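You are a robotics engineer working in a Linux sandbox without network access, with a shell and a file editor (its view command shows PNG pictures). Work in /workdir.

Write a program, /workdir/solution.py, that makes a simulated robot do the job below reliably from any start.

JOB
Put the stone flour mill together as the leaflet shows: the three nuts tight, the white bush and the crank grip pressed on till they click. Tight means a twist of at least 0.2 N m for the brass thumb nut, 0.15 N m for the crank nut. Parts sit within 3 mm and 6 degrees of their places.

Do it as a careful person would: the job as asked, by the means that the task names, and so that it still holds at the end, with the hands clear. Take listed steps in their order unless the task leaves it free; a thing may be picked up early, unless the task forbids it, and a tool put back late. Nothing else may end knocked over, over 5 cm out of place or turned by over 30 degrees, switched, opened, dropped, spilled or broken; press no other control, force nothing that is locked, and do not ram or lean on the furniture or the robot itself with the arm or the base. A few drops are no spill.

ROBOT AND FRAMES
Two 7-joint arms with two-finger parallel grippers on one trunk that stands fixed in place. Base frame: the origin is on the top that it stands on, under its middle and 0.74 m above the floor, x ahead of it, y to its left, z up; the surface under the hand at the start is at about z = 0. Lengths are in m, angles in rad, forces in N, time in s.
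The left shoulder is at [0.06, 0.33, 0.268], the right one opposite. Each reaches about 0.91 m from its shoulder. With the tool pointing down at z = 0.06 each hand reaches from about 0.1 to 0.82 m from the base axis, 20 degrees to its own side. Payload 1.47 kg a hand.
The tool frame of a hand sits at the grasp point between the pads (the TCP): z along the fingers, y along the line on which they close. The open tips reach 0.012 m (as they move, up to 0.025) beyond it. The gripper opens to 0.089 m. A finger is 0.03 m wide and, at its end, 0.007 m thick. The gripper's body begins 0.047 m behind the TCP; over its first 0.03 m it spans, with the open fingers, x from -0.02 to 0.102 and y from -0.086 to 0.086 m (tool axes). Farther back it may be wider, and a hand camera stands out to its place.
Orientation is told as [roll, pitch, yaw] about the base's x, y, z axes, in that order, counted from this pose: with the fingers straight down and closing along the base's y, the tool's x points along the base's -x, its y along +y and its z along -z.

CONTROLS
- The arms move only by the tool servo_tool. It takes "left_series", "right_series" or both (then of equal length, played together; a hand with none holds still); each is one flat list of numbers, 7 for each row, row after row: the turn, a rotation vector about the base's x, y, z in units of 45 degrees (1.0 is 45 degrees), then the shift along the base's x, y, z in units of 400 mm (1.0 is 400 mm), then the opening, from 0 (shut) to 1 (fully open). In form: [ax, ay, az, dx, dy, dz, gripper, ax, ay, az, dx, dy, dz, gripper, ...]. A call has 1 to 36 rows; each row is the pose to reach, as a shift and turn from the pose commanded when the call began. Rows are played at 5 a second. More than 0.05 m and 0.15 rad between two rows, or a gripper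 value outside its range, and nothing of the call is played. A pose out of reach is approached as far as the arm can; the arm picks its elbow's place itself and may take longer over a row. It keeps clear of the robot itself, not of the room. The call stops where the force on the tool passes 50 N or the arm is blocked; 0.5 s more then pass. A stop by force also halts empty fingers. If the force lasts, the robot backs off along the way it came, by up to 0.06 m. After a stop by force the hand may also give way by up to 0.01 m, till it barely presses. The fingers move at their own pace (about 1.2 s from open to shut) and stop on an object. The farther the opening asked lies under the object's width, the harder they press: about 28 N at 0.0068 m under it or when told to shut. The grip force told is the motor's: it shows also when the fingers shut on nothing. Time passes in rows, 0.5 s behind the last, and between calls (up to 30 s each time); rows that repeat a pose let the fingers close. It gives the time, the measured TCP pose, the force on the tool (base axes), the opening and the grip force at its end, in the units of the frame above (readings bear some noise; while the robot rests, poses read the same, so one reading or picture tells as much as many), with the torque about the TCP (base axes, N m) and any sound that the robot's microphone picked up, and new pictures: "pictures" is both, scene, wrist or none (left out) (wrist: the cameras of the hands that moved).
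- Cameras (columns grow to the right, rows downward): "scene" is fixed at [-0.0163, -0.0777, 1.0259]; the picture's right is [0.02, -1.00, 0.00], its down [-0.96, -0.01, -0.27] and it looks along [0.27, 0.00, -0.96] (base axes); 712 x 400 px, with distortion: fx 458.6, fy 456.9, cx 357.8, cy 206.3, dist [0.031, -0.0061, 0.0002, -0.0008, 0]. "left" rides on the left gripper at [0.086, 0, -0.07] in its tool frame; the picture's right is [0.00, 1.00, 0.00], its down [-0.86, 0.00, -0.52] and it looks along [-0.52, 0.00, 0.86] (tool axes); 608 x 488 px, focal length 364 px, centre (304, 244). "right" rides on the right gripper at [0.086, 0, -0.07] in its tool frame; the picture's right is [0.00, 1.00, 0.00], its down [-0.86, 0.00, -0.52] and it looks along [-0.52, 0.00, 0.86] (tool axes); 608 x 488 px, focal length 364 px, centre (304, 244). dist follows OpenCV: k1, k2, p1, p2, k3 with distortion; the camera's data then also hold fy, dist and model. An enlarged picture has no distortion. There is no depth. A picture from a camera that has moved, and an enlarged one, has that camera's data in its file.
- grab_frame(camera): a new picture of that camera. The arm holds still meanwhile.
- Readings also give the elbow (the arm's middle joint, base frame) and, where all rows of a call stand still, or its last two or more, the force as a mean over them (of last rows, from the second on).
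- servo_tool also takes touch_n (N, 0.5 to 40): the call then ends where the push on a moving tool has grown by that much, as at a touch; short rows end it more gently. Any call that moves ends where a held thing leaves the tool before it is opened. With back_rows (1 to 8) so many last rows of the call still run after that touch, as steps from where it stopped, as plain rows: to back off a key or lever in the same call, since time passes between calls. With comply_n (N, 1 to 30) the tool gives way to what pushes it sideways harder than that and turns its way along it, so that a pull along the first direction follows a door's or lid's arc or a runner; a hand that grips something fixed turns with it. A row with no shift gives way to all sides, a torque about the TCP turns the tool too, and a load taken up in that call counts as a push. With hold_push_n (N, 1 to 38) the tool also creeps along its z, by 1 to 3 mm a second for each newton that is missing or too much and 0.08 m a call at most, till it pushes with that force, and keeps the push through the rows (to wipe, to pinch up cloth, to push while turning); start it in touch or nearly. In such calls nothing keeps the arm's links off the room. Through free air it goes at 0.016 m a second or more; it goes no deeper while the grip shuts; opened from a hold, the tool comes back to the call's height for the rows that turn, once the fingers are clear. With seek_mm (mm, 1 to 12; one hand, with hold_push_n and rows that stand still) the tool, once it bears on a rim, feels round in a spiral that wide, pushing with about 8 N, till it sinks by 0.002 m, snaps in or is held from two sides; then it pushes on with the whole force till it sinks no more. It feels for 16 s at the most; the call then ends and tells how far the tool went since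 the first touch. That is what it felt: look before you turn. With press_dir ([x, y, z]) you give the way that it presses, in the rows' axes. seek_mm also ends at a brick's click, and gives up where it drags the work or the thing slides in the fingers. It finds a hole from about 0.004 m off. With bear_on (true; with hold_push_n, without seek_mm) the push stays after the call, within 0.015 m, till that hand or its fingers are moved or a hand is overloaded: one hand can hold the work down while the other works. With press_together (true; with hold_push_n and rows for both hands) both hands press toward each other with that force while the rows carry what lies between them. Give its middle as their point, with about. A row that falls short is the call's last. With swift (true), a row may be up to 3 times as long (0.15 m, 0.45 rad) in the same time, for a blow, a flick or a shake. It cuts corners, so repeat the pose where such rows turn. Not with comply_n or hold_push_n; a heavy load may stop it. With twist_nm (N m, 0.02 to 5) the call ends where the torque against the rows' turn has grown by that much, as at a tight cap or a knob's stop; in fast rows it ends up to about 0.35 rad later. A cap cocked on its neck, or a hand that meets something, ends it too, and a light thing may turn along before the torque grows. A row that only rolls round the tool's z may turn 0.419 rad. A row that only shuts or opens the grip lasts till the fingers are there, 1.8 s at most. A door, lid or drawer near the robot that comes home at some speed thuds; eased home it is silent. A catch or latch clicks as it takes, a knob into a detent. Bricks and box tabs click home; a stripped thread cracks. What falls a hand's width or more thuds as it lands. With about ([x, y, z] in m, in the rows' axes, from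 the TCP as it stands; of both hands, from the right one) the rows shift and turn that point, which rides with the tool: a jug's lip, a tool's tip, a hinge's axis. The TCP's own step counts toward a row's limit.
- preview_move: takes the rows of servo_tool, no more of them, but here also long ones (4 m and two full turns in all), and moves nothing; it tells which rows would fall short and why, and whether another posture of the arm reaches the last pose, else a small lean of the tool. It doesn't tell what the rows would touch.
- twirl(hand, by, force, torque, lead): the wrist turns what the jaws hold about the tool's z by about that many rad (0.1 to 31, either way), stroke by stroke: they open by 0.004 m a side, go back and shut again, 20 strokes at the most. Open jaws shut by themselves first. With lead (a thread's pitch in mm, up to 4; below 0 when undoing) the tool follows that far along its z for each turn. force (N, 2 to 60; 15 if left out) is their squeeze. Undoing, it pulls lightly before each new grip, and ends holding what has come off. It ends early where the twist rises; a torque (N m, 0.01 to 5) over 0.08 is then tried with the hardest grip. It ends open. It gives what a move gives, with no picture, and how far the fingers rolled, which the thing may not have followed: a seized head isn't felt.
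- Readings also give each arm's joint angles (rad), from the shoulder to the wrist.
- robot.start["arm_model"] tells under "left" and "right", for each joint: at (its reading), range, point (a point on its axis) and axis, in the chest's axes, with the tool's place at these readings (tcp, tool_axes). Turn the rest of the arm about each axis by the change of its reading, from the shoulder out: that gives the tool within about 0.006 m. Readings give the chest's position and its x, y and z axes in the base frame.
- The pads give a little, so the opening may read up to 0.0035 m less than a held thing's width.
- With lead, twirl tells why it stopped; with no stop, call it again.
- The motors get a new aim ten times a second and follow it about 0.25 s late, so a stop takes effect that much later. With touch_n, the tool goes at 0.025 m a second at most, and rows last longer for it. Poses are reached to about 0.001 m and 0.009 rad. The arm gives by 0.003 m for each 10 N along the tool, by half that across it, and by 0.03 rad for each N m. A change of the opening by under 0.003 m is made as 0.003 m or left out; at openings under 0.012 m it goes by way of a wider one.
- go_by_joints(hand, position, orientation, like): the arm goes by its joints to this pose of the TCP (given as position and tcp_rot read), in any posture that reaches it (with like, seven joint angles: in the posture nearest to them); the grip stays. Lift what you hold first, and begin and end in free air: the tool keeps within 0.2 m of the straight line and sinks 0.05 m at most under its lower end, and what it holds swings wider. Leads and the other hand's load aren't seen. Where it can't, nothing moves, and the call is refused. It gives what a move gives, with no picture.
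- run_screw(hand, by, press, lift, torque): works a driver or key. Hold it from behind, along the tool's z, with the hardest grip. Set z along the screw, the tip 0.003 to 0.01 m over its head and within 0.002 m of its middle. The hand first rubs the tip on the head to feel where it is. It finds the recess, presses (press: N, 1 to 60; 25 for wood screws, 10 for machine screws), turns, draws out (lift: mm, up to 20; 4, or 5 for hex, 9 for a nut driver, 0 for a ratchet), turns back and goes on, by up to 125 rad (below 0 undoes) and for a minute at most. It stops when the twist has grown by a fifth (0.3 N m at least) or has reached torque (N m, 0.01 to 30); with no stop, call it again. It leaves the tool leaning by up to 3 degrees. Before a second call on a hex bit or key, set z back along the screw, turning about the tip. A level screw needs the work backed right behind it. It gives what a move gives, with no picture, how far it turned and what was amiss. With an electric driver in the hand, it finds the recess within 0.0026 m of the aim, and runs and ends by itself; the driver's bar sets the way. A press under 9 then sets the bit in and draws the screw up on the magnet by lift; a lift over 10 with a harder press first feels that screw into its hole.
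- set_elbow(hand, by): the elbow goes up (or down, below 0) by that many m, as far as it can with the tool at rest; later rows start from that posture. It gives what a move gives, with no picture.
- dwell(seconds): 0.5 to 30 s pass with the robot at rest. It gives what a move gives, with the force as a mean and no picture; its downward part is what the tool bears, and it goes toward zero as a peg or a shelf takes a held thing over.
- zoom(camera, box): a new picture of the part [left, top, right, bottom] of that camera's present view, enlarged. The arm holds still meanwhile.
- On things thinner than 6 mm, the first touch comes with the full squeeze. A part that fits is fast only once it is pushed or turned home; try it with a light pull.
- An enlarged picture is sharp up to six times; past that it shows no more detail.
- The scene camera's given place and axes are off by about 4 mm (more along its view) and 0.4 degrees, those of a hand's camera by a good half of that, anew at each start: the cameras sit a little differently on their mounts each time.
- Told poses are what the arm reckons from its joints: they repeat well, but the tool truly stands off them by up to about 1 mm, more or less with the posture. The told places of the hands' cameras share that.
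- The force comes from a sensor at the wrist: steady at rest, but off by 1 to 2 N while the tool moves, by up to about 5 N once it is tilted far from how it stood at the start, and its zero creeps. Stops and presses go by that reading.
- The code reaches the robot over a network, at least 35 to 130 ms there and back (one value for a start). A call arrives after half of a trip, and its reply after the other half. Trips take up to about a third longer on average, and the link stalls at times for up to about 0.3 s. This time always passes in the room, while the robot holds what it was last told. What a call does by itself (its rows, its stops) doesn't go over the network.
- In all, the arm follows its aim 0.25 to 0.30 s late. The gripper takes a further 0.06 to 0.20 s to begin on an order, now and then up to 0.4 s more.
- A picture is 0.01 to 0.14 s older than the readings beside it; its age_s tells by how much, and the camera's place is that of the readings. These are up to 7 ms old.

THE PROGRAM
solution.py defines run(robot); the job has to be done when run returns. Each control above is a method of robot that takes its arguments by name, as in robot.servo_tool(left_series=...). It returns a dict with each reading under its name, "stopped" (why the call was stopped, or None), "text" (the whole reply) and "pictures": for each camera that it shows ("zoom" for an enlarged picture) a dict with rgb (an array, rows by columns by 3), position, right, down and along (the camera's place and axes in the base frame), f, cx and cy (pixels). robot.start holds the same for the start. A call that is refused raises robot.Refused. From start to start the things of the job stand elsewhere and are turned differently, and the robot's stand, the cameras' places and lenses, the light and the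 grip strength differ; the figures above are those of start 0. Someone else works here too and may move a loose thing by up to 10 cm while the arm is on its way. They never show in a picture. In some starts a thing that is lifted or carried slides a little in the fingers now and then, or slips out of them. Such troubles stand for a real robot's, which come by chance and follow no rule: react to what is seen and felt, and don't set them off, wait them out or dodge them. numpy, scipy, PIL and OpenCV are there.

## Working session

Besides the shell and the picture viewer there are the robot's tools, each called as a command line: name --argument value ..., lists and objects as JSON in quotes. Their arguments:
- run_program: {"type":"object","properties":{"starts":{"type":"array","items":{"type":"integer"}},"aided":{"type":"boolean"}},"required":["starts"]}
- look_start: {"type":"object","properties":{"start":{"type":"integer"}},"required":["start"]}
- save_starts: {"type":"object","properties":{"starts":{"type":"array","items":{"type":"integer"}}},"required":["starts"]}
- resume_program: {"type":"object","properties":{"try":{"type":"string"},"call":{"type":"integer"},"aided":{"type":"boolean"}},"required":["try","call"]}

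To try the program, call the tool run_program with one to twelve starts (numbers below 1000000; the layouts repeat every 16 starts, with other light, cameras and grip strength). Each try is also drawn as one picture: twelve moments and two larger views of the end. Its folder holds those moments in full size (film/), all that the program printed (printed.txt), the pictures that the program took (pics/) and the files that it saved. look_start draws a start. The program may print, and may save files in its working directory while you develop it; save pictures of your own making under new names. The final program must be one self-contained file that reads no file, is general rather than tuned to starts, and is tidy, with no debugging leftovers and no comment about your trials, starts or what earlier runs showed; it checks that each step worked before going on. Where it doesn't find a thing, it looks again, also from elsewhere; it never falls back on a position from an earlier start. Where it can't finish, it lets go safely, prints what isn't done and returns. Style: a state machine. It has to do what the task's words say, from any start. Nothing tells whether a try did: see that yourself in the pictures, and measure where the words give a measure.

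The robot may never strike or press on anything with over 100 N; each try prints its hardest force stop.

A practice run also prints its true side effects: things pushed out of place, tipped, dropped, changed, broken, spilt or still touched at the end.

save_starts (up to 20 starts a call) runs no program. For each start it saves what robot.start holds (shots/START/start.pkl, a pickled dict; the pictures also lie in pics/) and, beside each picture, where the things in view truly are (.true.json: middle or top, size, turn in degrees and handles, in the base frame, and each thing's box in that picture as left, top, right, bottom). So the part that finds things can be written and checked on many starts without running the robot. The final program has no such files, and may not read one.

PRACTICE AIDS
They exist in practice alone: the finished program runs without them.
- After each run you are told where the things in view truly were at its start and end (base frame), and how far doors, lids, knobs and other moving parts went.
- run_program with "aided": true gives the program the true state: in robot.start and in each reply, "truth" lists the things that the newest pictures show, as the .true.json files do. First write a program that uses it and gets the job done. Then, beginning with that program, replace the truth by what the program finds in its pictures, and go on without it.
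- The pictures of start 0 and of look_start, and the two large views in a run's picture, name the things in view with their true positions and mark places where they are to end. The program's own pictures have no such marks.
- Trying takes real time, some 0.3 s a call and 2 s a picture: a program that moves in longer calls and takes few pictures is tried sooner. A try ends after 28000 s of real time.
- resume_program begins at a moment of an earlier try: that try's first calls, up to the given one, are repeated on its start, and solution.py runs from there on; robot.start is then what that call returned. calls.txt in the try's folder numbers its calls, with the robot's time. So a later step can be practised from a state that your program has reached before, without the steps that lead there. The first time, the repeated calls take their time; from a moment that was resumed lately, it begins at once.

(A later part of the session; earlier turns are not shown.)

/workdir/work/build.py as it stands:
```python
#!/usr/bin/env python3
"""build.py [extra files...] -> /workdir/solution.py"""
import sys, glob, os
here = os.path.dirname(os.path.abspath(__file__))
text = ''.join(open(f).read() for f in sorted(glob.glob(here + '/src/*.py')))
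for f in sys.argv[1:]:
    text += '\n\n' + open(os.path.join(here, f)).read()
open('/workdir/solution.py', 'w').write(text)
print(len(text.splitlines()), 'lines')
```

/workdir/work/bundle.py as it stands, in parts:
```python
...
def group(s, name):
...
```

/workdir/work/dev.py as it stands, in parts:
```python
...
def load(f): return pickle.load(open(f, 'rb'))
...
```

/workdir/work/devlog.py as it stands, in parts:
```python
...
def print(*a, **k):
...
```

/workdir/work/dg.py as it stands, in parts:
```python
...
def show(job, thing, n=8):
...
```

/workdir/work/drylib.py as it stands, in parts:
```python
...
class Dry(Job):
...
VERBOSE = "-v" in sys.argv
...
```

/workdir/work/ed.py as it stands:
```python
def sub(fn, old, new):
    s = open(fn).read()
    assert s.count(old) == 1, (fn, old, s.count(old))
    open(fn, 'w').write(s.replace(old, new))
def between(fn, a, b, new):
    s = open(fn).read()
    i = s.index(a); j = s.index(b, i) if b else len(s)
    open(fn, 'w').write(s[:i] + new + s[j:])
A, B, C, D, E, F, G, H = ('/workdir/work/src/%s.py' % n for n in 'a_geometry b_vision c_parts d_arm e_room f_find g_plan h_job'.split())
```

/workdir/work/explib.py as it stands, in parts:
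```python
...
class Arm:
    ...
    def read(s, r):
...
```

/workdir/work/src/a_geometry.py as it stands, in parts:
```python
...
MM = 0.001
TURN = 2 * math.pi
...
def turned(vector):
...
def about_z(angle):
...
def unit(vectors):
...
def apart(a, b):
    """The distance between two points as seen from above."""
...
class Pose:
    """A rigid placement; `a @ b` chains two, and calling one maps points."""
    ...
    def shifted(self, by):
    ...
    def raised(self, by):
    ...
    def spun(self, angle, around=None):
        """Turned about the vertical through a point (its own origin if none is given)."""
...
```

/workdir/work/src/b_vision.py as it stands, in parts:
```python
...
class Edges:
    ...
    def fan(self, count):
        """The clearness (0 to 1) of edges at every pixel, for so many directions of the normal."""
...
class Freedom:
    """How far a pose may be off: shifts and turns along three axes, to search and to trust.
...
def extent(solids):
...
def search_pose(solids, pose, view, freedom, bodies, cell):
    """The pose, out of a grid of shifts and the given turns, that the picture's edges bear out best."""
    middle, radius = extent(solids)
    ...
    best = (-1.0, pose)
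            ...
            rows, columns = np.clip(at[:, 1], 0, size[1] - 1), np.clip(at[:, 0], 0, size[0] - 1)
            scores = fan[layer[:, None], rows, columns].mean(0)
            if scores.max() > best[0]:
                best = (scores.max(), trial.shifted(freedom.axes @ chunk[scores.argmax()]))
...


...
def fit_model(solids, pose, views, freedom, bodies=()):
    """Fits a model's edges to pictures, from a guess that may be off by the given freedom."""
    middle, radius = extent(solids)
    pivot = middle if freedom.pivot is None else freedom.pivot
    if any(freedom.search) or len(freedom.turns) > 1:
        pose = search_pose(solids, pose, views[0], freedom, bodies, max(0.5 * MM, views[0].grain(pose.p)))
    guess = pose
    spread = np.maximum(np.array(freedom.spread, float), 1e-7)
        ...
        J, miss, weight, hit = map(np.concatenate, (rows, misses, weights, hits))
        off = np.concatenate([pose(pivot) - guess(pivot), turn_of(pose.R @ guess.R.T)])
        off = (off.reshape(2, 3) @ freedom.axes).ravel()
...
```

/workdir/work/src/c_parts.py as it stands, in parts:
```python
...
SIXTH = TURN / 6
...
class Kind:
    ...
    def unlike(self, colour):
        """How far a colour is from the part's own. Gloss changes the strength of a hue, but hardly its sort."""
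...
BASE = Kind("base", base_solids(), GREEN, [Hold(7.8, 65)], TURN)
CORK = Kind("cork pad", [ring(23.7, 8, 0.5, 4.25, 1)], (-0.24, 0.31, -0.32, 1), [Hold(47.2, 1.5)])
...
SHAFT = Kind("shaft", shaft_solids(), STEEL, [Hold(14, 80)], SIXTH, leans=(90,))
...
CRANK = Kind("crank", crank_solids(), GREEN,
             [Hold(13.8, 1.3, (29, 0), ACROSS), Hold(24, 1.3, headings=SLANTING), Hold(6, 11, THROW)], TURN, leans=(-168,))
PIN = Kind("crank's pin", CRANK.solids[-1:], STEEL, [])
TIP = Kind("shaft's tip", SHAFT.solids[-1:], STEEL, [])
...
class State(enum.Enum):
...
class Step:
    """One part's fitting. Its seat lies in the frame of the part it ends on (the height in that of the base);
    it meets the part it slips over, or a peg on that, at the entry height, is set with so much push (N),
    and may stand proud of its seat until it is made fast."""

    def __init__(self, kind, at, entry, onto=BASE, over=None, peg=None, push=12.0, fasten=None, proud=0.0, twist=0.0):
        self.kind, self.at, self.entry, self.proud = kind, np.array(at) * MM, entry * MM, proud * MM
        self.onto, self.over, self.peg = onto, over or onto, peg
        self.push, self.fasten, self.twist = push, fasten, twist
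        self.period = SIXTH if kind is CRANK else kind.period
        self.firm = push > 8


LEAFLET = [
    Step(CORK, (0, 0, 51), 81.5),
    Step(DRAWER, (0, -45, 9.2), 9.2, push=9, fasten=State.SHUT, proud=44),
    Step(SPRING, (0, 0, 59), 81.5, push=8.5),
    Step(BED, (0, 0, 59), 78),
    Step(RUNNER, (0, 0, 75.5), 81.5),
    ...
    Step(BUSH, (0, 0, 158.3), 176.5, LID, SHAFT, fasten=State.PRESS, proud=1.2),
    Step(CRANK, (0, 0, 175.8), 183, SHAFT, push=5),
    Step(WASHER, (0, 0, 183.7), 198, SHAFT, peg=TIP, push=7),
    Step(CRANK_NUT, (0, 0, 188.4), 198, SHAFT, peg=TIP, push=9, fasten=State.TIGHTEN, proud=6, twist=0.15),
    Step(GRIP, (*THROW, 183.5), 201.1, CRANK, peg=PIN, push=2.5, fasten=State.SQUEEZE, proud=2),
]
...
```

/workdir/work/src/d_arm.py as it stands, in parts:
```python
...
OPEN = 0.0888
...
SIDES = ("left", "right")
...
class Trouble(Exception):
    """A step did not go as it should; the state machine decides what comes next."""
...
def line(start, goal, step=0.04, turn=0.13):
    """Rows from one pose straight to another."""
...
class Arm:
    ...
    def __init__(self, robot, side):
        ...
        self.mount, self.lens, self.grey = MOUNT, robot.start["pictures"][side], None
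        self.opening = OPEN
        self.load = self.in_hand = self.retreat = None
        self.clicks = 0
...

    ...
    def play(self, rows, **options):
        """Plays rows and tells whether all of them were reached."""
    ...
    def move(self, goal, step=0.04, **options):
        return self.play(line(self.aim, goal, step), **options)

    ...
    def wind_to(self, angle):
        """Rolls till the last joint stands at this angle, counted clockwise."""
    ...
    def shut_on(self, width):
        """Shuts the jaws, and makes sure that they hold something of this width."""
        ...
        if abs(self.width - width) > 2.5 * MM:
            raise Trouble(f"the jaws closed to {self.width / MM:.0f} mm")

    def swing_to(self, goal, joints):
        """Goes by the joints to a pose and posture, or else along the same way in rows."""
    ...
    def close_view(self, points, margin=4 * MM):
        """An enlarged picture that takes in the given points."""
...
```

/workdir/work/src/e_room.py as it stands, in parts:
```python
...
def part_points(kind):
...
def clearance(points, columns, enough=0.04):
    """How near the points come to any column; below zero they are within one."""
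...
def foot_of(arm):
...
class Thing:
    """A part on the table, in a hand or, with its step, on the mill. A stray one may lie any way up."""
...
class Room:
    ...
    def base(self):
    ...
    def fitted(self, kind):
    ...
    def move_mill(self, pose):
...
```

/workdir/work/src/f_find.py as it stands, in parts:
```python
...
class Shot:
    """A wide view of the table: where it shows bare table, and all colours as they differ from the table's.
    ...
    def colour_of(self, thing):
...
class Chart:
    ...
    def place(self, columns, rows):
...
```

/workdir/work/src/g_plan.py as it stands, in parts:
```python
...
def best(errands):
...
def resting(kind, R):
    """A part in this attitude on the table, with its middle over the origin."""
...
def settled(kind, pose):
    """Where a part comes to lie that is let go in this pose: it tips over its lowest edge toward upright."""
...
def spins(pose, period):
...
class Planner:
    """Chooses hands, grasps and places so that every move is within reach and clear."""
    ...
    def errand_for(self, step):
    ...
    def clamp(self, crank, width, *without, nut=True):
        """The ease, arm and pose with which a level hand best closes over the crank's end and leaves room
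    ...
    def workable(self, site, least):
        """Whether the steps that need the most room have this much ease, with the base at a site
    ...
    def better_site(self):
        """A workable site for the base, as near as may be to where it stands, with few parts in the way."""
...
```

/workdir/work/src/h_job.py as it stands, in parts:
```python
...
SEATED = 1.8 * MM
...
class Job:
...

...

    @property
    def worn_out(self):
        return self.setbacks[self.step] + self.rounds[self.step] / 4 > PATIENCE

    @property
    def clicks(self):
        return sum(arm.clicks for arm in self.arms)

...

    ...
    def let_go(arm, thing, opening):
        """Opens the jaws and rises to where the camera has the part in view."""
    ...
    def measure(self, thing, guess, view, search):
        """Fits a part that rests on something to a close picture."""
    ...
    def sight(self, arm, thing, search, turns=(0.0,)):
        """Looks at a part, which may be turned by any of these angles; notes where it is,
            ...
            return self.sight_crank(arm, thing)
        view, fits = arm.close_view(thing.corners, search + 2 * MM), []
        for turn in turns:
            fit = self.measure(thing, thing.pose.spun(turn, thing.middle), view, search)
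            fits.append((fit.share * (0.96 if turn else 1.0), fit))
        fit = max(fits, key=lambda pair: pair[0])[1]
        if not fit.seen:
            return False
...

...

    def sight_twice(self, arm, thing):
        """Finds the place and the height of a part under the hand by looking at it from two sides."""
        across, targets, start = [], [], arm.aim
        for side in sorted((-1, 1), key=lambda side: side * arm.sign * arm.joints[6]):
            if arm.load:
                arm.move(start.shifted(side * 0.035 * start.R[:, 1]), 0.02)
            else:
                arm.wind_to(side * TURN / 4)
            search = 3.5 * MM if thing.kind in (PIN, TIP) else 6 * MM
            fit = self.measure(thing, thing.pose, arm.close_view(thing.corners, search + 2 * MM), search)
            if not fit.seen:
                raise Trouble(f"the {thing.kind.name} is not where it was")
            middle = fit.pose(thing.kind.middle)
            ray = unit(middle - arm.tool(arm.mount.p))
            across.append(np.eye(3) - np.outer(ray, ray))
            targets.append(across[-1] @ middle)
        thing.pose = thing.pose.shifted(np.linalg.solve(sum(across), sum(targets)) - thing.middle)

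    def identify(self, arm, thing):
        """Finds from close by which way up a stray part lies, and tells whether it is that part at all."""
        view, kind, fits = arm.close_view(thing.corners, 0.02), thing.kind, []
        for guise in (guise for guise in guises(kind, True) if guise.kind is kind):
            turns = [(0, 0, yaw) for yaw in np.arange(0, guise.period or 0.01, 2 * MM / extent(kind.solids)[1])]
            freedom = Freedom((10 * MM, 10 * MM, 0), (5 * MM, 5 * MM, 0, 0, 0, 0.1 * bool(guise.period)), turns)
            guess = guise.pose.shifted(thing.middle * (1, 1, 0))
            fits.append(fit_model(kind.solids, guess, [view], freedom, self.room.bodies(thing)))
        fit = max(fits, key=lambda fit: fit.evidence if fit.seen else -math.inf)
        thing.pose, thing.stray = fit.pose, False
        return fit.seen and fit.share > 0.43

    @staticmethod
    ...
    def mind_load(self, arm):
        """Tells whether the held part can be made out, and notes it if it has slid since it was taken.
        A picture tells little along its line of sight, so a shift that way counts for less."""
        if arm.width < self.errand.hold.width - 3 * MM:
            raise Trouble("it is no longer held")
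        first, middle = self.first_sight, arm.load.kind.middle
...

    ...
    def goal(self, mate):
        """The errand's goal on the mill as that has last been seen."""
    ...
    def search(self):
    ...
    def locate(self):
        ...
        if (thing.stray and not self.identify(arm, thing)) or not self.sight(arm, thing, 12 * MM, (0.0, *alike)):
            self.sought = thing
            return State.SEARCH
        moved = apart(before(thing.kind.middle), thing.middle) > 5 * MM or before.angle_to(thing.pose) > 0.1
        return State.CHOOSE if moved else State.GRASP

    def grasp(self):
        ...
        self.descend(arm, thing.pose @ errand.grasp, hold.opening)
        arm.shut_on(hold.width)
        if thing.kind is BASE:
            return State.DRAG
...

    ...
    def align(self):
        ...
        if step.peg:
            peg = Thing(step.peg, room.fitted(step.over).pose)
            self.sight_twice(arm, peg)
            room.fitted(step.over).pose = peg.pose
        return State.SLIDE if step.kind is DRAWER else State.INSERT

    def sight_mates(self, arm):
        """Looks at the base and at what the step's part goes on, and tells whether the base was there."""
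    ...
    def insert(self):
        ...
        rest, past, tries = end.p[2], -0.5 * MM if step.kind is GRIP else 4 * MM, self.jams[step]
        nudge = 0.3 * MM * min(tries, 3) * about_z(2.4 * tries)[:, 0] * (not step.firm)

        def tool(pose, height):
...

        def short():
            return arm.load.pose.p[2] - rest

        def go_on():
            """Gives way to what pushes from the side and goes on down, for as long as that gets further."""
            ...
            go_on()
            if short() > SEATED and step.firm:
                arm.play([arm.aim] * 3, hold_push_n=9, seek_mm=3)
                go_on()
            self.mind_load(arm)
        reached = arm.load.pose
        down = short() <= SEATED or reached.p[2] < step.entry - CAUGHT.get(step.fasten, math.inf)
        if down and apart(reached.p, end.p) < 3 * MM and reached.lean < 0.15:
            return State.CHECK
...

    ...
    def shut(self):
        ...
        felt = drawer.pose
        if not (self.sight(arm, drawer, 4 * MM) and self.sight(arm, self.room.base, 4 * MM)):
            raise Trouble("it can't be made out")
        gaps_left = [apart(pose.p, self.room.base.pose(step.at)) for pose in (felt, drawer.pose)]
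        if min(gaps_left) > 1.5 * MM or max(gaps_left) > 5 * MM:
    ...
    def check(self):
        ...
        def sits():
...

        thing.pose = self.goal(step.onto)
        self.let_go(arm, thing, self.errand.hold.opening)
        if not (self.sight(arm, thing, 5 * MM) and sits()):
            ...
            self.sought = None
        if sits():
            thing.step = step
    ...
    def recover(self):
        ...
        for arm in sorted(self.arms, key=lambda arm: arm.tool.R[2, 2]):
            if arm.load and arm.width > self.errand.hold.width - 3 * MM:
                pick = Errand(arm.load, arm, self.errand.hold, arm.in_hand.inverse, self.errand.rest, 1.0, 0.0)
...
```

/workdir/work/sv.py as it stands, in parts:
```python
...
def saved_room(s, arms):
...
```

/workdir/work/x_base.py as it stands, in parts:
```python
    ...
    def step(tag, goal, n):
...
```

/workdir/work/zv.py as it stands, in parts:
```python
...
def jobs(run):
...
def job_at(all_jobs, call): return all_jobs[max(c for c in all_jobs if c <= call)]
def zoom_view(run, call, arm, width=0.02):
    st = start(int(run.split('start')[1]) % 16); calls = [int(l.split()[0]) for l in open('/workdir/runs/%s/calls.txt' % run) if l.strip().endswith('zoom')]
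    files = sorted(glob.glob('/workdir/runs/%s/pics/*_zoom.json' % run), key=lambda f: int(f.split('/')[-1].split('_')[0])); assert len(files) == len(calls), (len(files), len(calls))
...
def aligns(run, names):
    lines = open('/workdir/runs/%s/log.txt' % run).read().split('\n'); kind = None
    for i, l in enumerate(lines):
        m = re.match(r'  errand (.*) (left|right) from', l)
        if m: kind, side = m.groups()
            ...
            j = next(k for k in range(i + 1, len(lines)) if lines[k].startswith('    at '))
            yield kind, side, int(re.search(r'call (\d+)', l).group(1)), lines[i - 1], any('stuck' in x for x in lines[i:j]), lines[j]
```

```bash
cd /workdir/work; cp -r src old/src11; cat > p10.py <<'E'
from ed import *
# arm: what it holds, settled moves
sub(D, '''        self.opening = OPEN
        self.load = self.in_hand = self.retreat = None''', '''        self.opening = self.gripped = OPEN
        self.load = self.in_hand = self.retreat = None''')
sub(D, '''    @property
    def spine(self):''', '''    @property
    def laden(self):
        """Whether the jaws still stand at the width of the part that they took."""
        return self.load is not None and self.width > self.gripped - 3 * MM

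    @property
    def spine(self):''')
sub(D, '''        return self.play(line(self.aim, goal, step), **options)''',
       '''        """Goes straight to a pose and comes to rest there."""
        return self.play(line(self.aim, goal, step) + [goal], **options)''')
sub(D, '''            raise Trouble(f"the jaws closed to {self.width / MM:.0f} mm")
''', '''            raise Trouble(f"the jaws closed to {self.width / MM:.0f} mm")
        self.gripped = width
''')
sub(H, '''        if arm.width < self.errand.hold.width - 3 * MM:
            raise Trouble("it is no longer held")''', '''        if not arm.laden:
            raise Trouble("it is no longer held")''')
sub(H, '''            if arm.load and arm.width > self.errand.hold.width - 3 * MM:''', '''            if arm.laden:''')
# pegs
between(H, '    def sight_twice(self, arm, thing):', '    def identify(', '''    def sight_twice(self, arm, thing):
        """Finds the place and the height of a part under the hand by looking at it from two sides."""
        across, targets = [], []
        for side in sorted((-1, 1), key=lambda side: side * arm.sign * arm.joints[6]):
            arm.wind_to(side * TURN / 4)
            fit = self.measure(thing, thing.pose, arm.close_view(thing.corners, 8 * MM), 6 * MM)
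            if not fit.seen:
                raise Trouble(f"the {thing.kind.name} is not where it was")
            middle = fit.pose(thing.kind.middle)
            ray = unit(middle - arm.tool(arm.mount.p))
            across.append(np.eye(3) - np.outer(ray, ray))
            targets.append(across[-1] @ middle)
        thing.pose = thing.pose.shifted(np.linalg.solve(sum(across), sum(targets)) - thing.middle)

    def sight_peg(self, arm, kind, owner):
        """Sets a part's place right by a peg on it, looking past the held part on both sides."""
        peg, start, fits = Thing(kind, owner.pose), arm.aim, []
        for side in (-1, 1):
            arm.move(start.shifted(side * 0.035 * start.R[:, 1]), 0.02)
            fits.append(self.measure(peg, peg.pose, arm.close_view(peg.corners, 5.5 * MM), 3.5 * MM))
        places = [fit.pose.p for fit in fits if fit.seen and fit.share > 0.85 * max(each.share for each in fits)]
        if not places:
            raise Trouble(f"the {kind.name} is not where it was")
        owner.pose = Pose(np.mean(places, axis=0), owner.pose.R)

''')
sub(H, '''            peg = Thing(step.peg, room.fitted(step.over).pose)
            self.sight_twice(arm, peg)
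            room.fitted(step.over).pose = peg.pose
''', '''            self.sight_peg(arm, step.peg, room.fitted(step.over))
''')
sub(H, '''        return fit.seen and fit.share > 0.43
''', '''        return fit.seen and fit.share > 0.43 and kind.unlike(Shot(view, arm.grey).colour_of(thing)) < 4.5
''')
sub(H, '''        arm.shut_on(hold.width)
        if thing.kind is BASE:''', '''        self.sought = thing
        arm.shut_on(hold.width)
        self.sought = None
        if thing.kind is BASE:''')
# insertion
sub(H, '''about_z(2.4 * tries)[:, 0] * (not step.firm)''', '''about_z(2.4 * tries)[:, 0] * step.delicate''')
sub(H, '''        def short():
            return arm.load.pose.p[2] - rest
''', '''        def short():
            return (arm.load.pose.p[2] - rest) * arm.laden
''')
sub(H, '''            if short() > SEATED and step.firm:
                arm.play([arm.aim] * 3, hold_push_n=9, seek_mm=3)
                go_on()
            self.mind_load(arm)
        reached = arm.load.pose
''', '''            if short() > SEATED and not step.delicate:
                arm.play([arm.aim] * 3, hold_push_n=9, seek_mm=3)
                go_on()
            if arm.laden:
                self.mind_load(arm)
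        reached = arm.load.pose
''')
sub(H, '''        if down and apart(reached.p, end.p) < 3 * MM and reached.lean < 0.15:''',
       '''        if not arm.laden or (down and apart(reached.p, end.p) < 3 * MM and reached.lean < 0.15):''')
between(H, '        thing.pose = self.goal(step.onto)\n        self.let_go(arm, thing, self.errand.hold.opening)', '        if sits():', '''        thing.pose, slipped = self.goal(step.onto), not arm.laden
        self.let_go(arm, thing, self.errand.hold.opening)
        if slipped or not (self.sight(arm, thing, 5 * MM) and sits()):
            arm.move(arm.aim.raised(max(self.over_mill + 0.03 - arm.aim.p[2], 0.0)))
            self.sight_mates(arm)
            thing.pose, self.sought = self.goal(step.onto), thing
            self.sight_twice(arm, thing)
            if thing.pose.p[2] < step.at[2] - 2.5 * MM:
                return State.SEARCH
            self.sought = None
''')
sub(C, '''    it meets the part it slips over, or a peg on that, at the entry height, is set with so much push (N),
    and may stand proud of its seat until it is made fast."""

    def __init__(self, kind, at, entry, onto=BASE, over=None, peg=None, push=12.0, fasten=None, proud=0.0, twist=0.0):''',
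'''    it meets the part it slips over, or a peg on that, at the entry height, is set with so much push (N),
    and may stand proud of its seat until it is made fast. A delicate one is never rubbed into its place."""

    def __init__(self, kind, at, entry, onto=BASE, over=None, peg=None, push=12.0, delicate=False,
                 fasten=None, proud=0.0, twist=0.0):''')
sub(C, '''        self.push, self.fasten, self.twist = push, fasten, twist
        self.period = SIXTH if kind is CRANK else kind.period
        self.firm = push > 8
''', '''        self.push, self.delicate, self.fasten, self.twist = push, delicate, fasten, twist
        self.period = SIXTH if kind is CRANK else kind.period
''')
sub(C, 'Step(CORK, (0, 0, 51), 81.5),', 'Step(CORK, (0, 0, 51), 81.5, push=4.5),')
sub(C, 'SHAFT, push=5),', 'SHAFT, push=5, delicate=True),')
sub(C, 'peg=TIP, push=7),', 'peg=TIP, push=7, delicate=True),')
sub(C, 'peg=PIN, push=2.5, fasten', 'peg=PIN, push=2.5, delicate=True, fasten')
E
python3 p10.py; grep -n "firm\|\.laden" src/*.py; ./lg 038_start98 60 85 150 | grep -v thing; ./lg 038_start44 400 470 150 | grep -A32 "errand crank r\|errand crank l" | head -60
```

```text
src/f_find.py:67:    def confirm(self, agreed):
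src/f_find.py:254:        shot.confirm(cv2.warpPerspective(agreed, chart.warp(shot.view, 0.0), shot.view.size.tolist(),
src/g_plan.py:161:            return space.ease(goal @ pick.grasp, pick.laden)
src/g_plan.py:165:                       space.ease(drawn_out(goal, DRAWER_RUN + 0.008) @ pick.grasp, pick.laden))
src/g_plan.py:186:            points += [(drawn_out(errand.goal, run) @ errand.grasp)(errand.laden) for run in runs]
src/h_job.py:202:        if not arm.laden:
src/h_job.py:401:            return (arm.load.pose.p[2] - rest) * arm.laden
src/h_job.py:421:            if arm.laden:
src/h_job.py:425:        if not arm.laden or (down and apart(reached.p, end.p) < 3 * MM and reached.lean < 0.15):
src/h_job.py:484:        thing.pose, slipped = self.goal(step.onto), not arm.laden
src/h_job.py:632:            if arm.laden:
SLIDE [call 62 t 112 real 217]
 fit 013 drawer d [-0.13 -0. 0.12] yaw share 0.69 n 549
 -- [-0.26 -0.21 -0. ] F [-0.2 0.1 -0.2] None 
SHUT [call 67 t 124 real 229]
 fit 014 drawer d [ 0.15 0.28 -0. ] yaw 0. share 0.82 n 393
 -- [-1.39 -3.69 -0.42] F [-3.1 -7.8 2.6] None 
 fit 015 drawer d [ 1.44 4.69 -0. ] yaw -0.1 share 0.65 n 23
drawer: could not shut the drawer: it can't be made out
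RECOVER [call 75 t 140 real 248]
SHUT [call 76 t 141 real 248]
 fit 016 drawer d [1.43 3.68 0. ] yaw -0.3 share 0.62 n 24
drawer: could not shut the drawer: it is not where it was
RECOVER [call 79 t 143 real 250]
SHUT [call 80 t 144 real 251]
 fit 017 drawer d [1.34 3.83 0. ] yaw -0. share 0.81 n 62
RECOVER [call 84 t 148 real 255]
 errand crank right from [ 412.8 -255.37 12.65] to SEAT ease 1.13 w 13.8 lean 0.00 q7 -1.6 -0.8
 fit 136 crank d [-0.16 2.27 -0. ] yaw 0.1 share 0.81 n 286
 fit 137 crank d [-0.88 2.6 0. ] yaw 0.1 share 0.44 n 285
GRASP [call 439 t 817 real 1442]
 fit 138 crank d [ 0.14 0.91 -0. ] yaw -0.3 share 0.73 n 277
 fit 139 crank d [-0.42 0.06 0.54] yaw 0.1 share 0.84 n 280
 width 14.1 F [-0.6 -0.2 -0.5] grip 28.2 off [0.27 0.13 0.33]
ALIGN [call 443 t 824 real 1448]
 fit 140 crank d [-0. -0. -0.] yaw -0.1 share 0.88 n 280
 fit 141 base d [0.49 6.52 0. ] yaw -0.2 share 0.90 n 119
 fit 142 shaft d [-1. -4.2 -0. ] yaw -4.6 share 0.43 n 178
INSERT [call 449 t 828 real 1457]
 -- [ 0.5 0.79 11.2 ] F [-0.9 -0.5 0.5] stopped in row 14 
 -- [ 0.1 -0.47 11.48] F [-0.9 -0.3 0.4] stopped in row 5 ( 
 fit 143 crank d [ 0.01 -0.01 0.02] yaw -0.1 share 0.88 n 281
crank: it stuck 7 mm from its seat
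 at [ 3.95 0.06 209.83] seat [ 0. 0. 175.8] F [-0.7 -0.2 -0.7]
ALIGN [call 453 t 835 real 1476]
 fit 144 crank d [ 0.01 -0.01 -0.04] yaw -0.1 share 0.89 n 281
 fit 145 base d [ 0.42 -4.75 0. ] yaw 0.2 share 0.97 n 103
 fit 146 shaft d [-0.52 -2.08 0. ] yaw 2.6 share 0.45 n 55
INSERT [call 457 t 836 real 1480]
 -- [ 0.49 0.4 25.5 ] F [-0.7 -0.1 0.9] stopped in row 6 ( 
 -- [-0.41 0.24 25.52] F [-0.8 -0.2 0.4] stopped in row 6 ( 
 fit 147 crank d [-0.04 -0.01 -0.01] yaw -0.1 share 0.89 n 281
crank: it stuck 22 mm from its seat
 at [ 6.08 -1.04 209.31] seat [ 0. 0. 175.8] F [-0.7 -0.3 -0.5]
ALIGN [call 461 t 841 real 1499]
 fit 148 crank d [-0.01 -0. -0.02] yaw -0.1 share 0.88 n 281
 fit 149 base d [-0.91 2.49 0. ] yaw -0. share 1.00 n 97
 fit 150 shaft d [ 1.24 2.95 -0. ] yaw 1.8 share 0.85 n 150
INSERT [call 465 t 842 real 1503]
 -- [-0.22 -0.27 3.8 ] F [-0.8 0. 0.7] stopped in row 21 
```

```bash
cd /workdir/work; python3 ls.py 038_start44 141,142,145,149 4 380; cp m.png m1.png; python3 ls.py 038_start98 13,14,15,17 4 380; python3 -c "
import cv2,numpy as np
cv2.imwrite('m.png',np.vstack([cv2.imread('m1.png'),cv2.imread('m.png')]))"; ./lg 038_start98 50 100 150 | grep -v thing | grep -n "base\|SHUT\|at \["
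```

```text
4 of 207
4 of 223
10: fit 012 base d [ 0.19 -0.3 -0. ] yaw -0.1 share 0.93 n 395
14:SHUT [call 67 t 124 real 229]
20:SHUT [call 76 t 141 real 248]
24:SHUT [call 80 t 144 real 251]
27:SHUT [call 86 t 151 real 259]
31: fit 020 base d [-1.47 -0.33 -0. ] yaw -0. share 0.81 n 336
33: at [ -0.11 -46.26 9.2 ]
```

View /workdir/work/m.png

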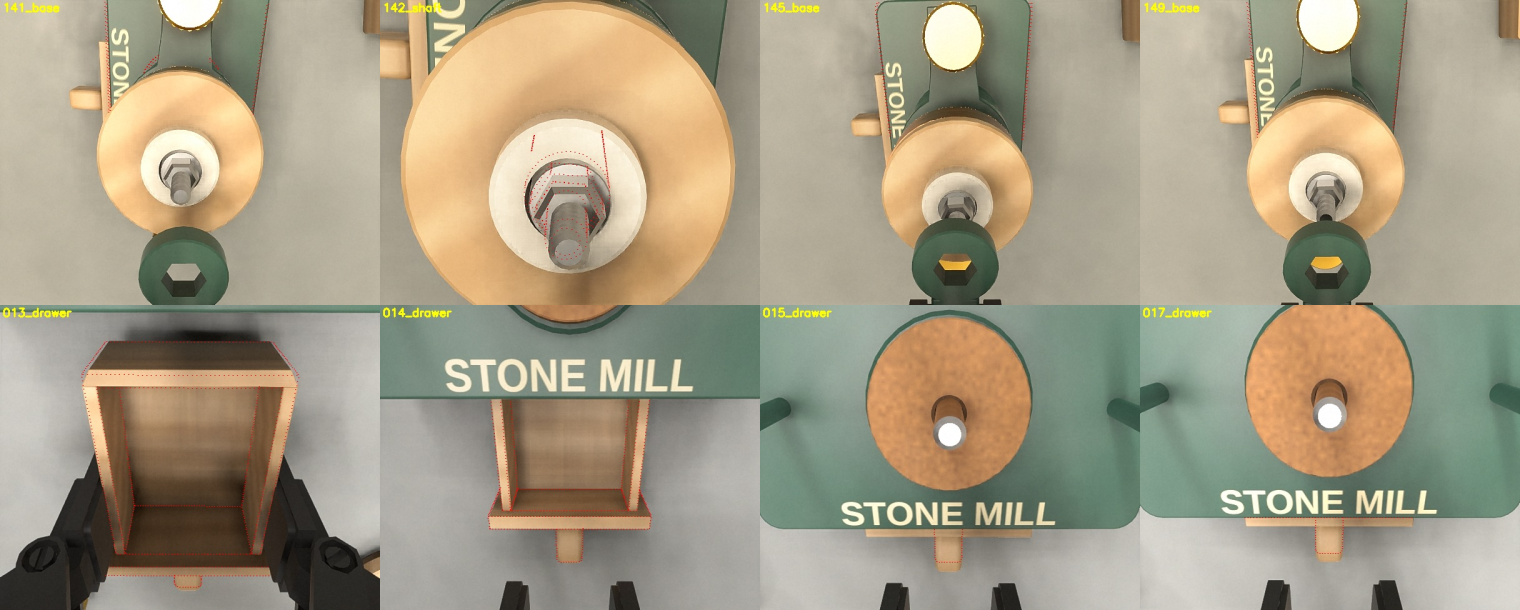

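```bash
cd /workdir/work; cat > p11.py <<'E'
from ed import *
sub(B, '''    """The pose, out of a grid of shifts and the given turns, that the picture's edges bear out best."""''',
 '''    """The pose, out of a grid of shifts and the given turns, that the picture's edges bear out best;
    in doubt, the one with the smaller shift."""''')
sub(B, '''            scores = fan[layer[:, None], rows, columns].mean(0)
''', '''            scores = fan[layer[:, None], rows, columns].mean(0) - 0.004 * np.linalg.norm(chunk, axis=1) / MM
''')
sub(B, '''    """Fits a model's edges to pictures, from a guess that may be off by the given freedom."""
    middle, radius = extent(solids)
    pivot = middle if freedom.pivot is None else freedom.pivot
''', '''    """Fits a model's edges to pictures, from a guess that may be off by the given freedom.
    In a direction that the edges leave open, it keeps the place of the guess."""
    middle, radius = extent(solids)
    pivot = middle if freedom.pivot is None else freedom.pivot
    anchor = pose(pivot)
''')
sub(B, '''[pose(pivot) - guess(pivot), turn_of''', '''[pose(pivot) - anchor, turn_of''')
sub(H, '''        if not (self.sight(arm, drawer, 4 * MM) and self.sight(arm, self.room.base, 4 * MM)):
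            raise Trouble("it can't be made out")
''', '''        if not self.sight(arm, self.room.base, 4 * MM):
            raise Trouble("the base is not where it was")
        self.sight(arm, drawer, 4 * MM)
''')
sub(G, 'def laden(self):', 'def bulk(self):')
s = open(G).read().replace('pick.laden', 'pick.bulk').replace('errand.laden', 'errand.bulk'); open(G, 'w').write(s)
E
python3 p11.py; cat dev.py | head -20; cat > t52.py <<'E'
from zv import *
import sys
def refit(run, call, side, kind, search):
    job = job_at(jobs(run), call); arm = job.arms[SIDES.index(side)]
    view, tool = zoom_view(run, call, arm); thing = job.room.fitted(kind)
    fit = job.measure(thing, thing.pose, view, search)
    print(run, call, kind.name, ((fit.pose.p - thing.pose.p) / MM).round(2), '%.2f' % fit.share, fit.count)
for c in (448, 456, 464): refit('038_start44', c, 'right', BASE, 8 * MM)
E
python3 build.py devlog.py; grep -n " zoom" ../runs/038_start44/calls.txt | sed -n '/^44[0-9]\|^45\|^46/p' | head -14; python3 t52.py
```

```text
import glob, pickle, json, os, time
_src = os.path.join(os.path.dirname(os.path.abspath(__file__)), 'src')
for _f in sorted(glob.glob(_src + '/*.py')):
    exec(compile(open(_f).read(), _f, 'exec'))
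np.set_printoptions(precision=3, suppress=True, linewidth=170)
def load(f): return pickle.load(open(f, 'rb'))
def start(s): return load(f'/workdir/shots/{s}/start.pkl')
def tool_of(r, side): return Pose(r[side + '_position'], Rotation.from_euler('xyz', r[side + '_tcp_rot']).as_matrix() @ np.diag([-1., 1, -1]))
def draw(view, solids, pose, bodies=(), im=None, colour=(0, 0, 255), step=0.7e-3, up=1, gamma=1.0):
    if im is None:
        im = view.rgb[:, :, ::-1].copy()
        if gamma != 1: im = (255 * (im / 255.) ** gamma).astype(np.uint8)
        im = cv2.resize(im, None, fx=up, fy=up, interpolation=cv2.INTER_CUBIC)
    for u, v in (contour(solids, pose, view, step, bodies)[1] + 0.5) * up - 0.5:
        im[int(round(v)), int(round(u))] = colour
        if up > 1: im[int(round(v)), int(round(u)) - 1] = colour
    return im
def sheet(ims, cols, fn='/workdir/work/m.png', size=None):
    size = size or ims[0].shape[1::-1]
    ims = [cv2.resize(i, size, interpolation=cv2.INTER_AREA) for i in ims]
2685 lines
46:46 88.7 s zoom
442:442 822.2 s zoom
447:447 827.8 s zoom
448:448 827.9 s zoom
449:449 828.0 s zoom
452:452 833.6 s zoom
455:455 835.7 s zoom
456:456 835.9 s zoom
457:457 836.0 s zoom
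460:460 839.7 s zoom
463:463 841.7 s zoom
464:464 841.8 s zoom
465:465 842.0 s zoom
468:468 849.1 s zoom
038_start44 448 base [0.62 4.72 0.  ] 1.00 104
038_start44 456 base [ 0.2  -0.61  0.  ] 0.92 124
038_start44 464 base [ 0.91 -0.12  0.  ] 0.92 124
```

```bash
cd /workdir/work; cat > t52.py <<'E'
from zv import *
run, call = '038_start44', 448
job = job_at(jobs(run), call); arm = job.arms[1]
view, tool = zoom_view(run, call, arm); thing = job.room.base
bodies = job.room.bodies(thing)
s = search_pose(BASE.solids, thing.pose, view, Freedom((8*MM,8*MM,0),(0,)*6,[(0,0,t) for t in np.radians((-8,-4,0,4,8))]), bodies, 0.5*MM)
print((s.p-thing.pose.p)/MM, math.degrees(s.yaw-thing.pose.yaw))
fit = job.measure(thing, thing.pose, view, 8*MM)
cv2.imwrite('m.png', np.hstack([drawn(view, BASE.solids, p, bodies) for p in (thing.pose, fit.pose)]))
E
python3 t52.py
```

```text
[0.5 4.  0. ] 0.0
```

View /workdir/work/m.png

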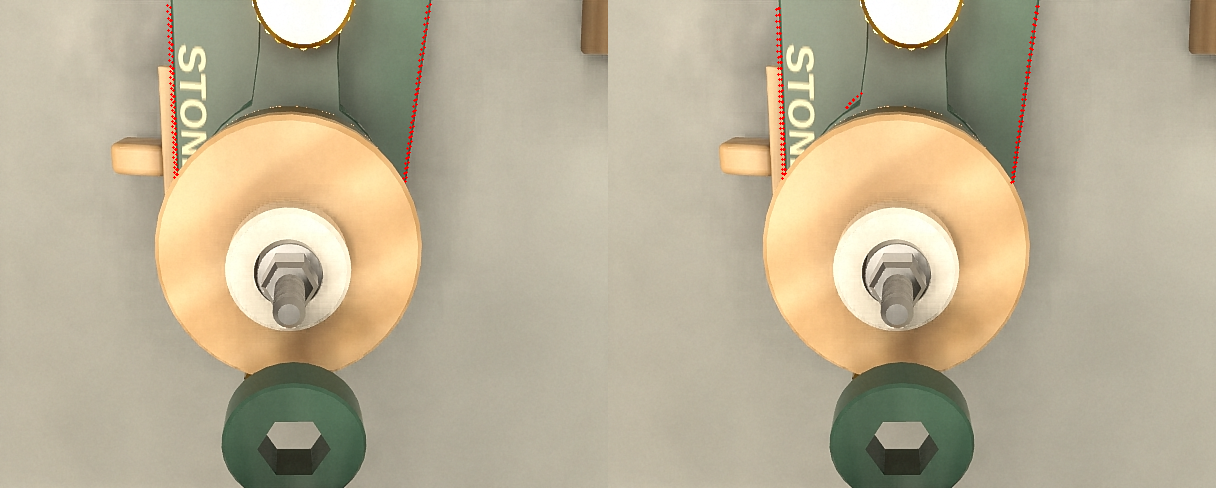

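```bash
cd /workdir/work; cat > p12.py <<'E'
from ed import *
sub(H, '''        view, fits = arm.close_view(thing.corners, search + 2 * MM), []
        for turn in turns:
            fit = self.measure(thing, thing.pose.spun(turn, thing.middle), view, search)
            fits.append((fit.share * (0.96 if turn else 1.0), fit))
''', '''        view, fits = arm.close_view(thing.corners, search + 2 * MM), []
        guesses = [(turn, search, 0.96 if turn else 1.0) for turn in turns] + [(0.0, MM, 1.12)] * (thing.kind is BASE)
        for turn, reach, odds in guesses:
            fit = self.measure(thing, thing.pose.spun(turn, thing.middle), view, reach)
            fits.append((fit.share * odds, fit))
''')
E
python3 p12.py; cat > t52.py <<'E'
"""base refits: near against wide"""
from zv import *
import sys
for run in sys.argv[1:]:
    J = jobs(run); L = open('/workdir/runs/%s/log.txt' % run).read().split('\n')
    zooms = [int(l.split()[0]) for l in open('/workdir/runs/%s/calls.txt' % run) if l.strip().endswith('zoom')]
    for i, l in enumerate(L):
        m = re.match(r'  errand (.*) (left|right) from', l)
        if m: kind, side = m.groups()
        if l.startswith('ALIGN') and ' base ' in L[i + 2]:
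            c0 = int(re.search(r'call (\d+)', l).group(1)); call = [c for c in zooms if c > c0][1]
            job = job_at(J, call); arm = job.arms[SIDES.index(side)]; view, tool = zoom_view(run, call, arm); t = job.room.base
            out = []
            for reach in (MM, 8 * MM):
                f = job.measure(t, t.pose, view, reach); out.append('%s %.2f n%d' % (((f.pose.p - t.pose.p)[:2] / MM).round(1), f.share, f.count))
            print(run[4:], '%-12s' % kind, *out, sep='  ')
E
python3 t52.py 038_start44 038_start98
```

```text
start44  cork pad      [0.1 0.7] 0.77 n690  [0.1 0.7] 0.77 n690
start44  drawer        [-0.6 -0.6] 0.56 n669  [-0.6 -0.6] 0.56 n669
start44  spring        [1.1 0. ] 0.77 n624  [1.1 0. ] 0.77 n624
start44  bed stone     [ 1.4 -0.2] 0.83 n676  [ 1.4 -0.2] 0.83 n676
start44  runner stone  [-0.  -0.3] 0.86 n579  [-0.  -0.3] 0.86 n579
start44  pillar        [ 0.5 -1.2] 0.83 n493  [ 0.5 -1.2] 0.83 n493
start44  pillar        [0.7 0.2] 0.89 n401  [0.7 0.2] 0.89 n401
start44  casing        [ 1.4 -0.8] 0.82 n483  [ 1.4 -0.8] 0.82 n482
start44  bridge        [ 0.5 -0.3] 0.78 n384  [ 0.5 -0.3] 0.78 n384
start44  brass nut     [ 1.3 -0.5] 0.91 n323  [ 1.3 -0.5] 0.91 n323
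start44  brass nut     [ 1.6 -0. ] 0.88 n368  [2.7 0.9] 0.96 n367
start44  hopper        [ 1.1 -0.4] 0.87 n304  [ 1.1 -0.4] 0.87 n304
start44  shaft         [ 0.6 -0.9] 0.97 n294  [ 0.6 -0.9] 0.97 n294
start44  lid           [ 0.6 -1.1] 0.80 n269  [ 1.4 -2.1] 0.95 n268
start44  bush          [ 0.4 -0.3] 0.99 n282  [ 0.4 -0.3] 0.99 n282
start44  crank         [ 0. -0.] 1.00 n96  [0.6 4.7] 1.00 n104
start44  crank         [ 0.2 -0.6] 0.92 n124  [ 0.2 -0.6] 0.92 n124
start44  crank         [ 0.9 -0.1] 0.92 n124  [ 0.9 -0.1] 0.92 n124
start44  washer        [ 0.8 -0.9] 0.56 n288  [ 1.  -4.7] 0.86 n281
start44  crank nut     [ 0.6 -0.8] 0.90 n291  [ 0.6 -0.8] 0.90 n291
start44  crank grip    [ 0.8 -1.1] 0.99 n163  [ 0.8 -1.1] 0.99 n163
start98  cork pad      [ 0.2 -0. ] 0.87 n711  [ 0.2 -0. ] 0.87 n711
start98  drawer        [-0.4 -0.7] 0.76 n479  [-0.4 -0.7] 0.76 n479
start98  spring        [0.7 0.4] 0.94 n612  [0.7 0.4] 0.94 n612
start98  bed stone     [-0.1 -1.4] 0.89 n588  [-0.1 -1.4] 0.89 n588
start98  runner stone  [ 0.2 -1.2] 0.82 n630  [ 0.2 -1.2] 0.82 n630
start98  pillar        [ 1.1 -0.1] 0.78 n501  [ 1.2 -0.1] 0.77 n501
start98  pillar        [-0.3  0.4] 0.89 n407  [-0.3  0.4] 0.89 n407
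start98  casing        [-0.3  0.2] 0.76 n491  [-0.3  0.2] 0.76 n491
start98  bridge        [-0.6 -1.2] 0.78 n410  [-0.6 -1.2] 0.78 n410
start98  brass nut     [ 0.6 -1. ] 0.79 n321  [ 0.6 -1. ] 0.79 n321
start98  brass nut     [ 1.  -0.5] 0.86 n296  [ 1.  -0.5] 0.86 n296
start98  hopper        [ 1.2 -1.2] 0.91 n330  [ 1.2 -1.2] 0.91 n330
start98  shaft         [-0.  -0.1] 0.88 n285  [-0.  -0.1] 0.88 n285
start98  lid           [0.1 0.6] 0.80 n276  [0.1 0.6] 0.80 n276
start98  bush          [ 1.2 -1. ] 0.95 n292  [ 1.2 -1. ] 0.95 n292
start98  crank         [-0.  -0.6] 0.96 n182  [-0.  -0.6] 0.96 n182
start98  washer        [-0.2  0. ] 0.98 n266  [-0.2  0. ] 0.98 n266
start98  crank nut     [-0.3 -1.4] 0.94 n311  [-0.3 -1.4] 0.94 n311
start98  crank grip    [ 0.2 -0.6] 0.84 n231  [ 0.2 -0.6] 0.84 n231
start98  crank grip    [ 0.3 -0.6] 0.84 n268  [ 0.3 -0.6] 0.84 n268
```

```bash
cd /workdir/work; python3 - <<'E'
from ed import *
sub(H, '''        guesses = [(turn, search, 0.96 if turn else 1.0) for turn in turns] + [(0.0, MM, 1.12)] * (thing.kind is BASE)
        for turn, reach, odds in guesses:
''', '''        guesses = [(turn, search, 0.96 if turn else 1.0) for turn in turns]
        for turn, reach, odds in guesses + [(0.0, 2 * MM, 1.04)] * (thing.kind is BASE):
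''')
E
sed -i 's/for reach in (MM, 8 \* MM)/for reach in (2 * MM, 8 * MM)/' t52.py; python3 t52.py 038_start44 | awk '{print}' | grep -n "nut\|crank\|lid\|washer"; python3 build.py devlog.py; cat reg.py; (time python3 reg.py 0,3,7,12) 2>&1 | tail -20; (time python3 dry2.py 0,1,2,4,7,8 1) 2>&1 | grep -v " ok " | tail -40
```

```text
10:start44  brass nut     [ 1.3 -0.5] 0.91 n323  [ 1.3 -0.5] 0.91 n323
11:start44  brass nut     [1.7 1. ] 0.90 n367  [2.7 0.9] 0.96 n367
14:start44  lid           [ 1.4 -2.1] 0.95 n268  [ 1.4 -2.1] 0.95 n268
16:start44  crank         [ 0.9 -0.1] 0.98 n98  [0.6 4.7] 1.00 n104
17:start44  crank         [ 0.2 -0.6] 0.92 n124  [ 0.2 -0.6] 0.92 n124
18:start44  crank         [ 0.9 -0.1] 0.92 n124  [ 0.9 -0.1] 0.92 n124
19:start44  washer        [ 1.3 -1.7] 0.67 n286  [ 1.  -4.7] 0.86 n281
20:start44  crank nut     [ 0.6 -0.8] 0.90 n291  [ 0.6 -0.8] 0.90 n291
21:start44  crank grip    [ 0.8 -1.1] 0.99 n163  [ 0.8 -1.1] 0.99 n163
2686 lines
from sv import *
import sys
for s in map(int, sys.argv[1].split(',')):
    t0 = time.process_time(); shots = survey_shots(s); rb = FakeRobot(s); room = Room([Arm(rb, side) for side in SIDES])
    room.add(find_parts(room.missing, room.things, room, shots, 1.0), shots); n = len(room.missing)
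    room.add(find_parts(room.missing, room.things, room, shots, 0.7), shots)
    ref = saved_room(s, room.arms).things
    bad = [(t.kind.name, round(d * 1000, 1)) for t in room.things for d in [min(apart(t.middle, r.middle) for r in ref if r.kind is t.kind)] if d > 0.004]
    print(s, 'second pass', n, 'missing', [k.name for k in room.missing], 'bad', bad, 'cpu %.0f' % (time.process_time() - t0), flush=True)
0 second pass 0 missing [] bad [] cpu 16
3 second pass 0 missing [] bad [] cpu 14
7 second pass 0 missing [] bad [('cork pad', 4.4), ('runner stone', 4.1), ('washer', 4.7), ('crank grip', 4.3)] cpu 15
12 second pass 0 missing [] bad [] cpu 14

real	1m0.108s
user	0m59.806s
sys	0m0.161s
   NO ROUTE right [ 0.08 -0.75  0.35] -> [0.206 0.206 0.102] load None comfort -1.00 locate
bed stone: could not look at a part from close by: the right hand did not get there
0 shaft        [0.38 0.1 ] NO WAY [] cpu 0
      ?? limit left [ 0.319 -0.234  0.3  ] [1.134 0.094 0.    1.971 0.087 0.482 3.006] 0.18270879505656212
1 shaft        [0.51 0.06] NO WAY [] cpu 0
7 drawer       [ 0.05 -0.12] NO WAY [] cpu 0
   NO ROUTE right [ 0.08 -0.75  0.35] -> [0.264 0.129 0.075] load None comfort -1.00 locate
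runner stone: could not look at a part from close by: the right hand did not get there
runner stone: the runner stone is not where it was
8 shaft        [0.45 0.23] NO WAY [] cpu 0

real	3m55.197s
user	3m51.568s
sys	0m3.135s
```

```bash
cd /workdir/work; cat > dry3.py <<'E'
"""Monte Carlo of dropped parts: planning only. dry3.py layouts seed mode(wall|path) [kinds] [-v]"""
from drylib import *
from dg import show
args = [a for a in sys.argv[1:] if a != '-v']; mode = args[2]; only = args[3].split(',') if len(args) > 3 else None
tally = collections.Counter()
for s in map(int, args[0].split(',')):
    for n, step in enumerate(LEAFLET):
        if n in (6, 10) or only and step.kind.name not in only: continue
        rng = np.random.default_rng([int(args[1]), s, n])
        rb = Kin(s); job = Dry(rb); job.room = room = saved_room(s, job.arms); job.planner = planner = Planner(room)
        if not planner.workable(room.base.pose, 0.1):
            room.move_mill(planner.better_site())
        for earlier in LEAFLET[:n]:
            t = next(t for t in room.loose if t.kind is earlier.kind); t.pose = room.base.pose @ Pose(earlier.at); t.step = earlier
            if earlier.kind is CRANK: t.pose = max(spins(t.pose, SIXTH), key=lambda g: planner.clamp(g, CRANK.height, t, room.fitted(SHAFT))[0])
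        thing = next(t for t in room.loose if t.kind is step.kind); home = thing.middle * (1, 1, 0)
        others = room.fixed + [c for t in room.things if t is not thing for c in t.columns] + [foot_of(a) for a in job.arms]
        lean = rng.choice(step.kind.leans if step.kind is not SHAFT else step.kind.leans[1:])
        for _ in range(3000):
            at = room.base.pose.p + rng.uniform(-0.15, 0.15, 3) * (1, 1, 0) if mode == 'wall' else home + max(rng.uniform(-0.5, 0.8), 0) * (room.base.pose.p - home) + rng.normal(size=3) * (0.04, 0.04, 0)
            trial = Thing(thing.kind, resting(thing.kind, about_z(rng.uniform(0, TURN)) @ turned((0, lean, 0))).shifted(at))
            pts = trial.pose(part_points(trial.kind))
            if clearance(pts, others) > 0 and (mode != 'wall' or clearance(pts, room.base.columns) < 0.015): break
        thing.pose = trial.pose; first = Thing(thing.kind, thing.pose); log = []; t0 = time.process_time(); result = 'worn'; worst = 0
        for _ in range(9):
            t1 = time.process_time(); e = planner.errand_for(step); worst = max(worst, time.process_time() - t1)
            if not e: result = 'NO WAY'; break
            if e.step: result = 'ok'; break
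            log.append('%s%s %.0f>%.0f e%.1f' % (e.arm.side[0], '' if e.thing is thing else '(' + e.thing.kind.name + ')', math.degrees(e.thing.pose.lean), math.degrees(e.rest.lean), e.ease))
            if e.thing.kind is BASE: room.move_mill(e.goal)
            else: e.thing.pose = settled(e.thing.kind, e.goal)
        tally[result] += 1
        if result != 'ok' or worst > 20:
            print(s, '%-12s' % step.kind.name, first.middle[:2].round(3), 'lean %.0f' % math.degrees(lean), 'base', room.base.pose.p[:2].round(2), result, log, 'cpu %.0f' % worst, flush=True)
            if VERBOSE: show(job, thing, 4)
print(tally)
E
(timeout 550 python3 dry3.py 0,1,2,4,7 1 wall > a.txt 2>&1 &  timeout 550 python3 dry3.py 0,1,2,4,7,8,9 1 path > b.txt 2>&1; wait); cat a.txt b.txt
```

```text
0 drawer       [0.228 0.098] lean 180 base [0.31 0.02] NO WAY ['l(pillar) 0>0 e1.2', 'l(pillar) 0>0 e1.2'] cpu 1
0 spring       [0.345 0.089] lean 90 base [0.31 0.02] NO WAY [] cpu 0
0 bush         [ 0.391 -0.033] lean 90 base [0.31 0.02] NO WAY [] cpu 0
0 washer       [0.22  0.001] lean 0 base [0.31 0.02] NO WAY [] cpu 1
1 spring       [0.403 0.12 ] lean 90 base [0.36 0.02] NO WAY [] cpu 0
1 bed stone    [0.285 0.057] lean 90 base [0.36 0.02] NO WAY [] cpu 0
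1 runner stone [0.443 0.01 ] lean 180 base [0.36 0.02] NO WAY [] cpu 2
1 hopper       [ 0.281 -0.047] lean 70 base [0.36 0.02] NO WAY [] cpu 0
1 bush         [0.419 0.1  ] lean 60 base [0.36 0.02] NO WAY [] cpu 0
1 washer       [0.428 0.005] lean 0 base [0.36 0.02] NO WAY [] cpu 2
1 crank grip   [ 0.437 -0.021] lean 87 base [0.36 0.02] NO WAY [] cpu 0
2 drawer       [ 0.325 -0.039] lean 180 base [0.32 0.06] NO WAY [] cpu 0
2 spring       [0.341 0.119] lean 90 base [0.32 0.06] NO WAY [] cpu 0
2 washer       [0.321 0.126] lean 0 base [0.32 0.06] NO WAY [] cpu 1
2 crank nut    [0.412 0.022] lean 0 base [0.32 0.06] NO WAY [] cpu 1
4 spring       [0.42  0.047] lean 90 base [0.35 0.03] NO WAY [] cpu 0
4 bridge       [0.237 0.099] lean 0 base [0.35 0.03] NO WAY [] cpu 1
4 shaft        [0.282 0.042] lean 90 base [0.35 0.03] NO WAY [] cpu 0
4 washer       [0.414 0.024] lean 0 base [0.35 0.03] NO WAY [] cpu 1
4 crank nut    [0.412 0.093] lean 90 base [0.35 0.03] NO WAY [] cpu 0
4 crank grip   [0.288 0.068] lean 87 base [0.35 0.03] NO WAY [] cpu 0
7 drawer       [ 0.341 -0.19 ] lean 180 base [ 0.35 -0.07] NO WAY ['l(casing) 0>0 e1.2'] cpu 0
7 spring       [ 0.359 -0.166] lean 0 base [ 0.35 -0.07] NO WAY [] cpu 1
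7 bridge       [0.341 0.032] lean 0 base [ 0.35 -0.07] NO WAY [] cpu 0
7 bush         [ 0.408 -0.111] lean 180 base [ 0.35 -0.07] NO WAY [] cpu 2
7 washer       [ 0.289 -0.148] lean 0 base [ 0.35 -0.07] NO WAY [] cpu 1
Counter({'ok': 59, 'NO WAY': 26})
1 runner stone [0.514 0.089] lean 180 base [0.36 0.02] NO WAY [] cpu 2
1 shaft        [0.46  0.048] lean 90 base [0.36 0.02] NO WAY [] cpu 0
2 runner stone [0.398 0.008] lean 90 base [0.32 0.06] NO WAY [] cpu 0
2 shaft        [0.491 0.091] lean 90 base [0.32 0.06] NO WAY [] cpu 0
4 shaft        [0.486 0.051] lean 90 base [0.35 0.03] NO WAY [] cpu 0
7 shaft        [ 0.402 -0.155] lean 90 base [ 0.35 -0.07] NO WAY [] cpu 0
9 washer       [0.216 0.173] lean 0 base [0.28 0.12] NO WAY [] cpu 1
Counter({'ok': 112, 'NO WAY': 7})
```

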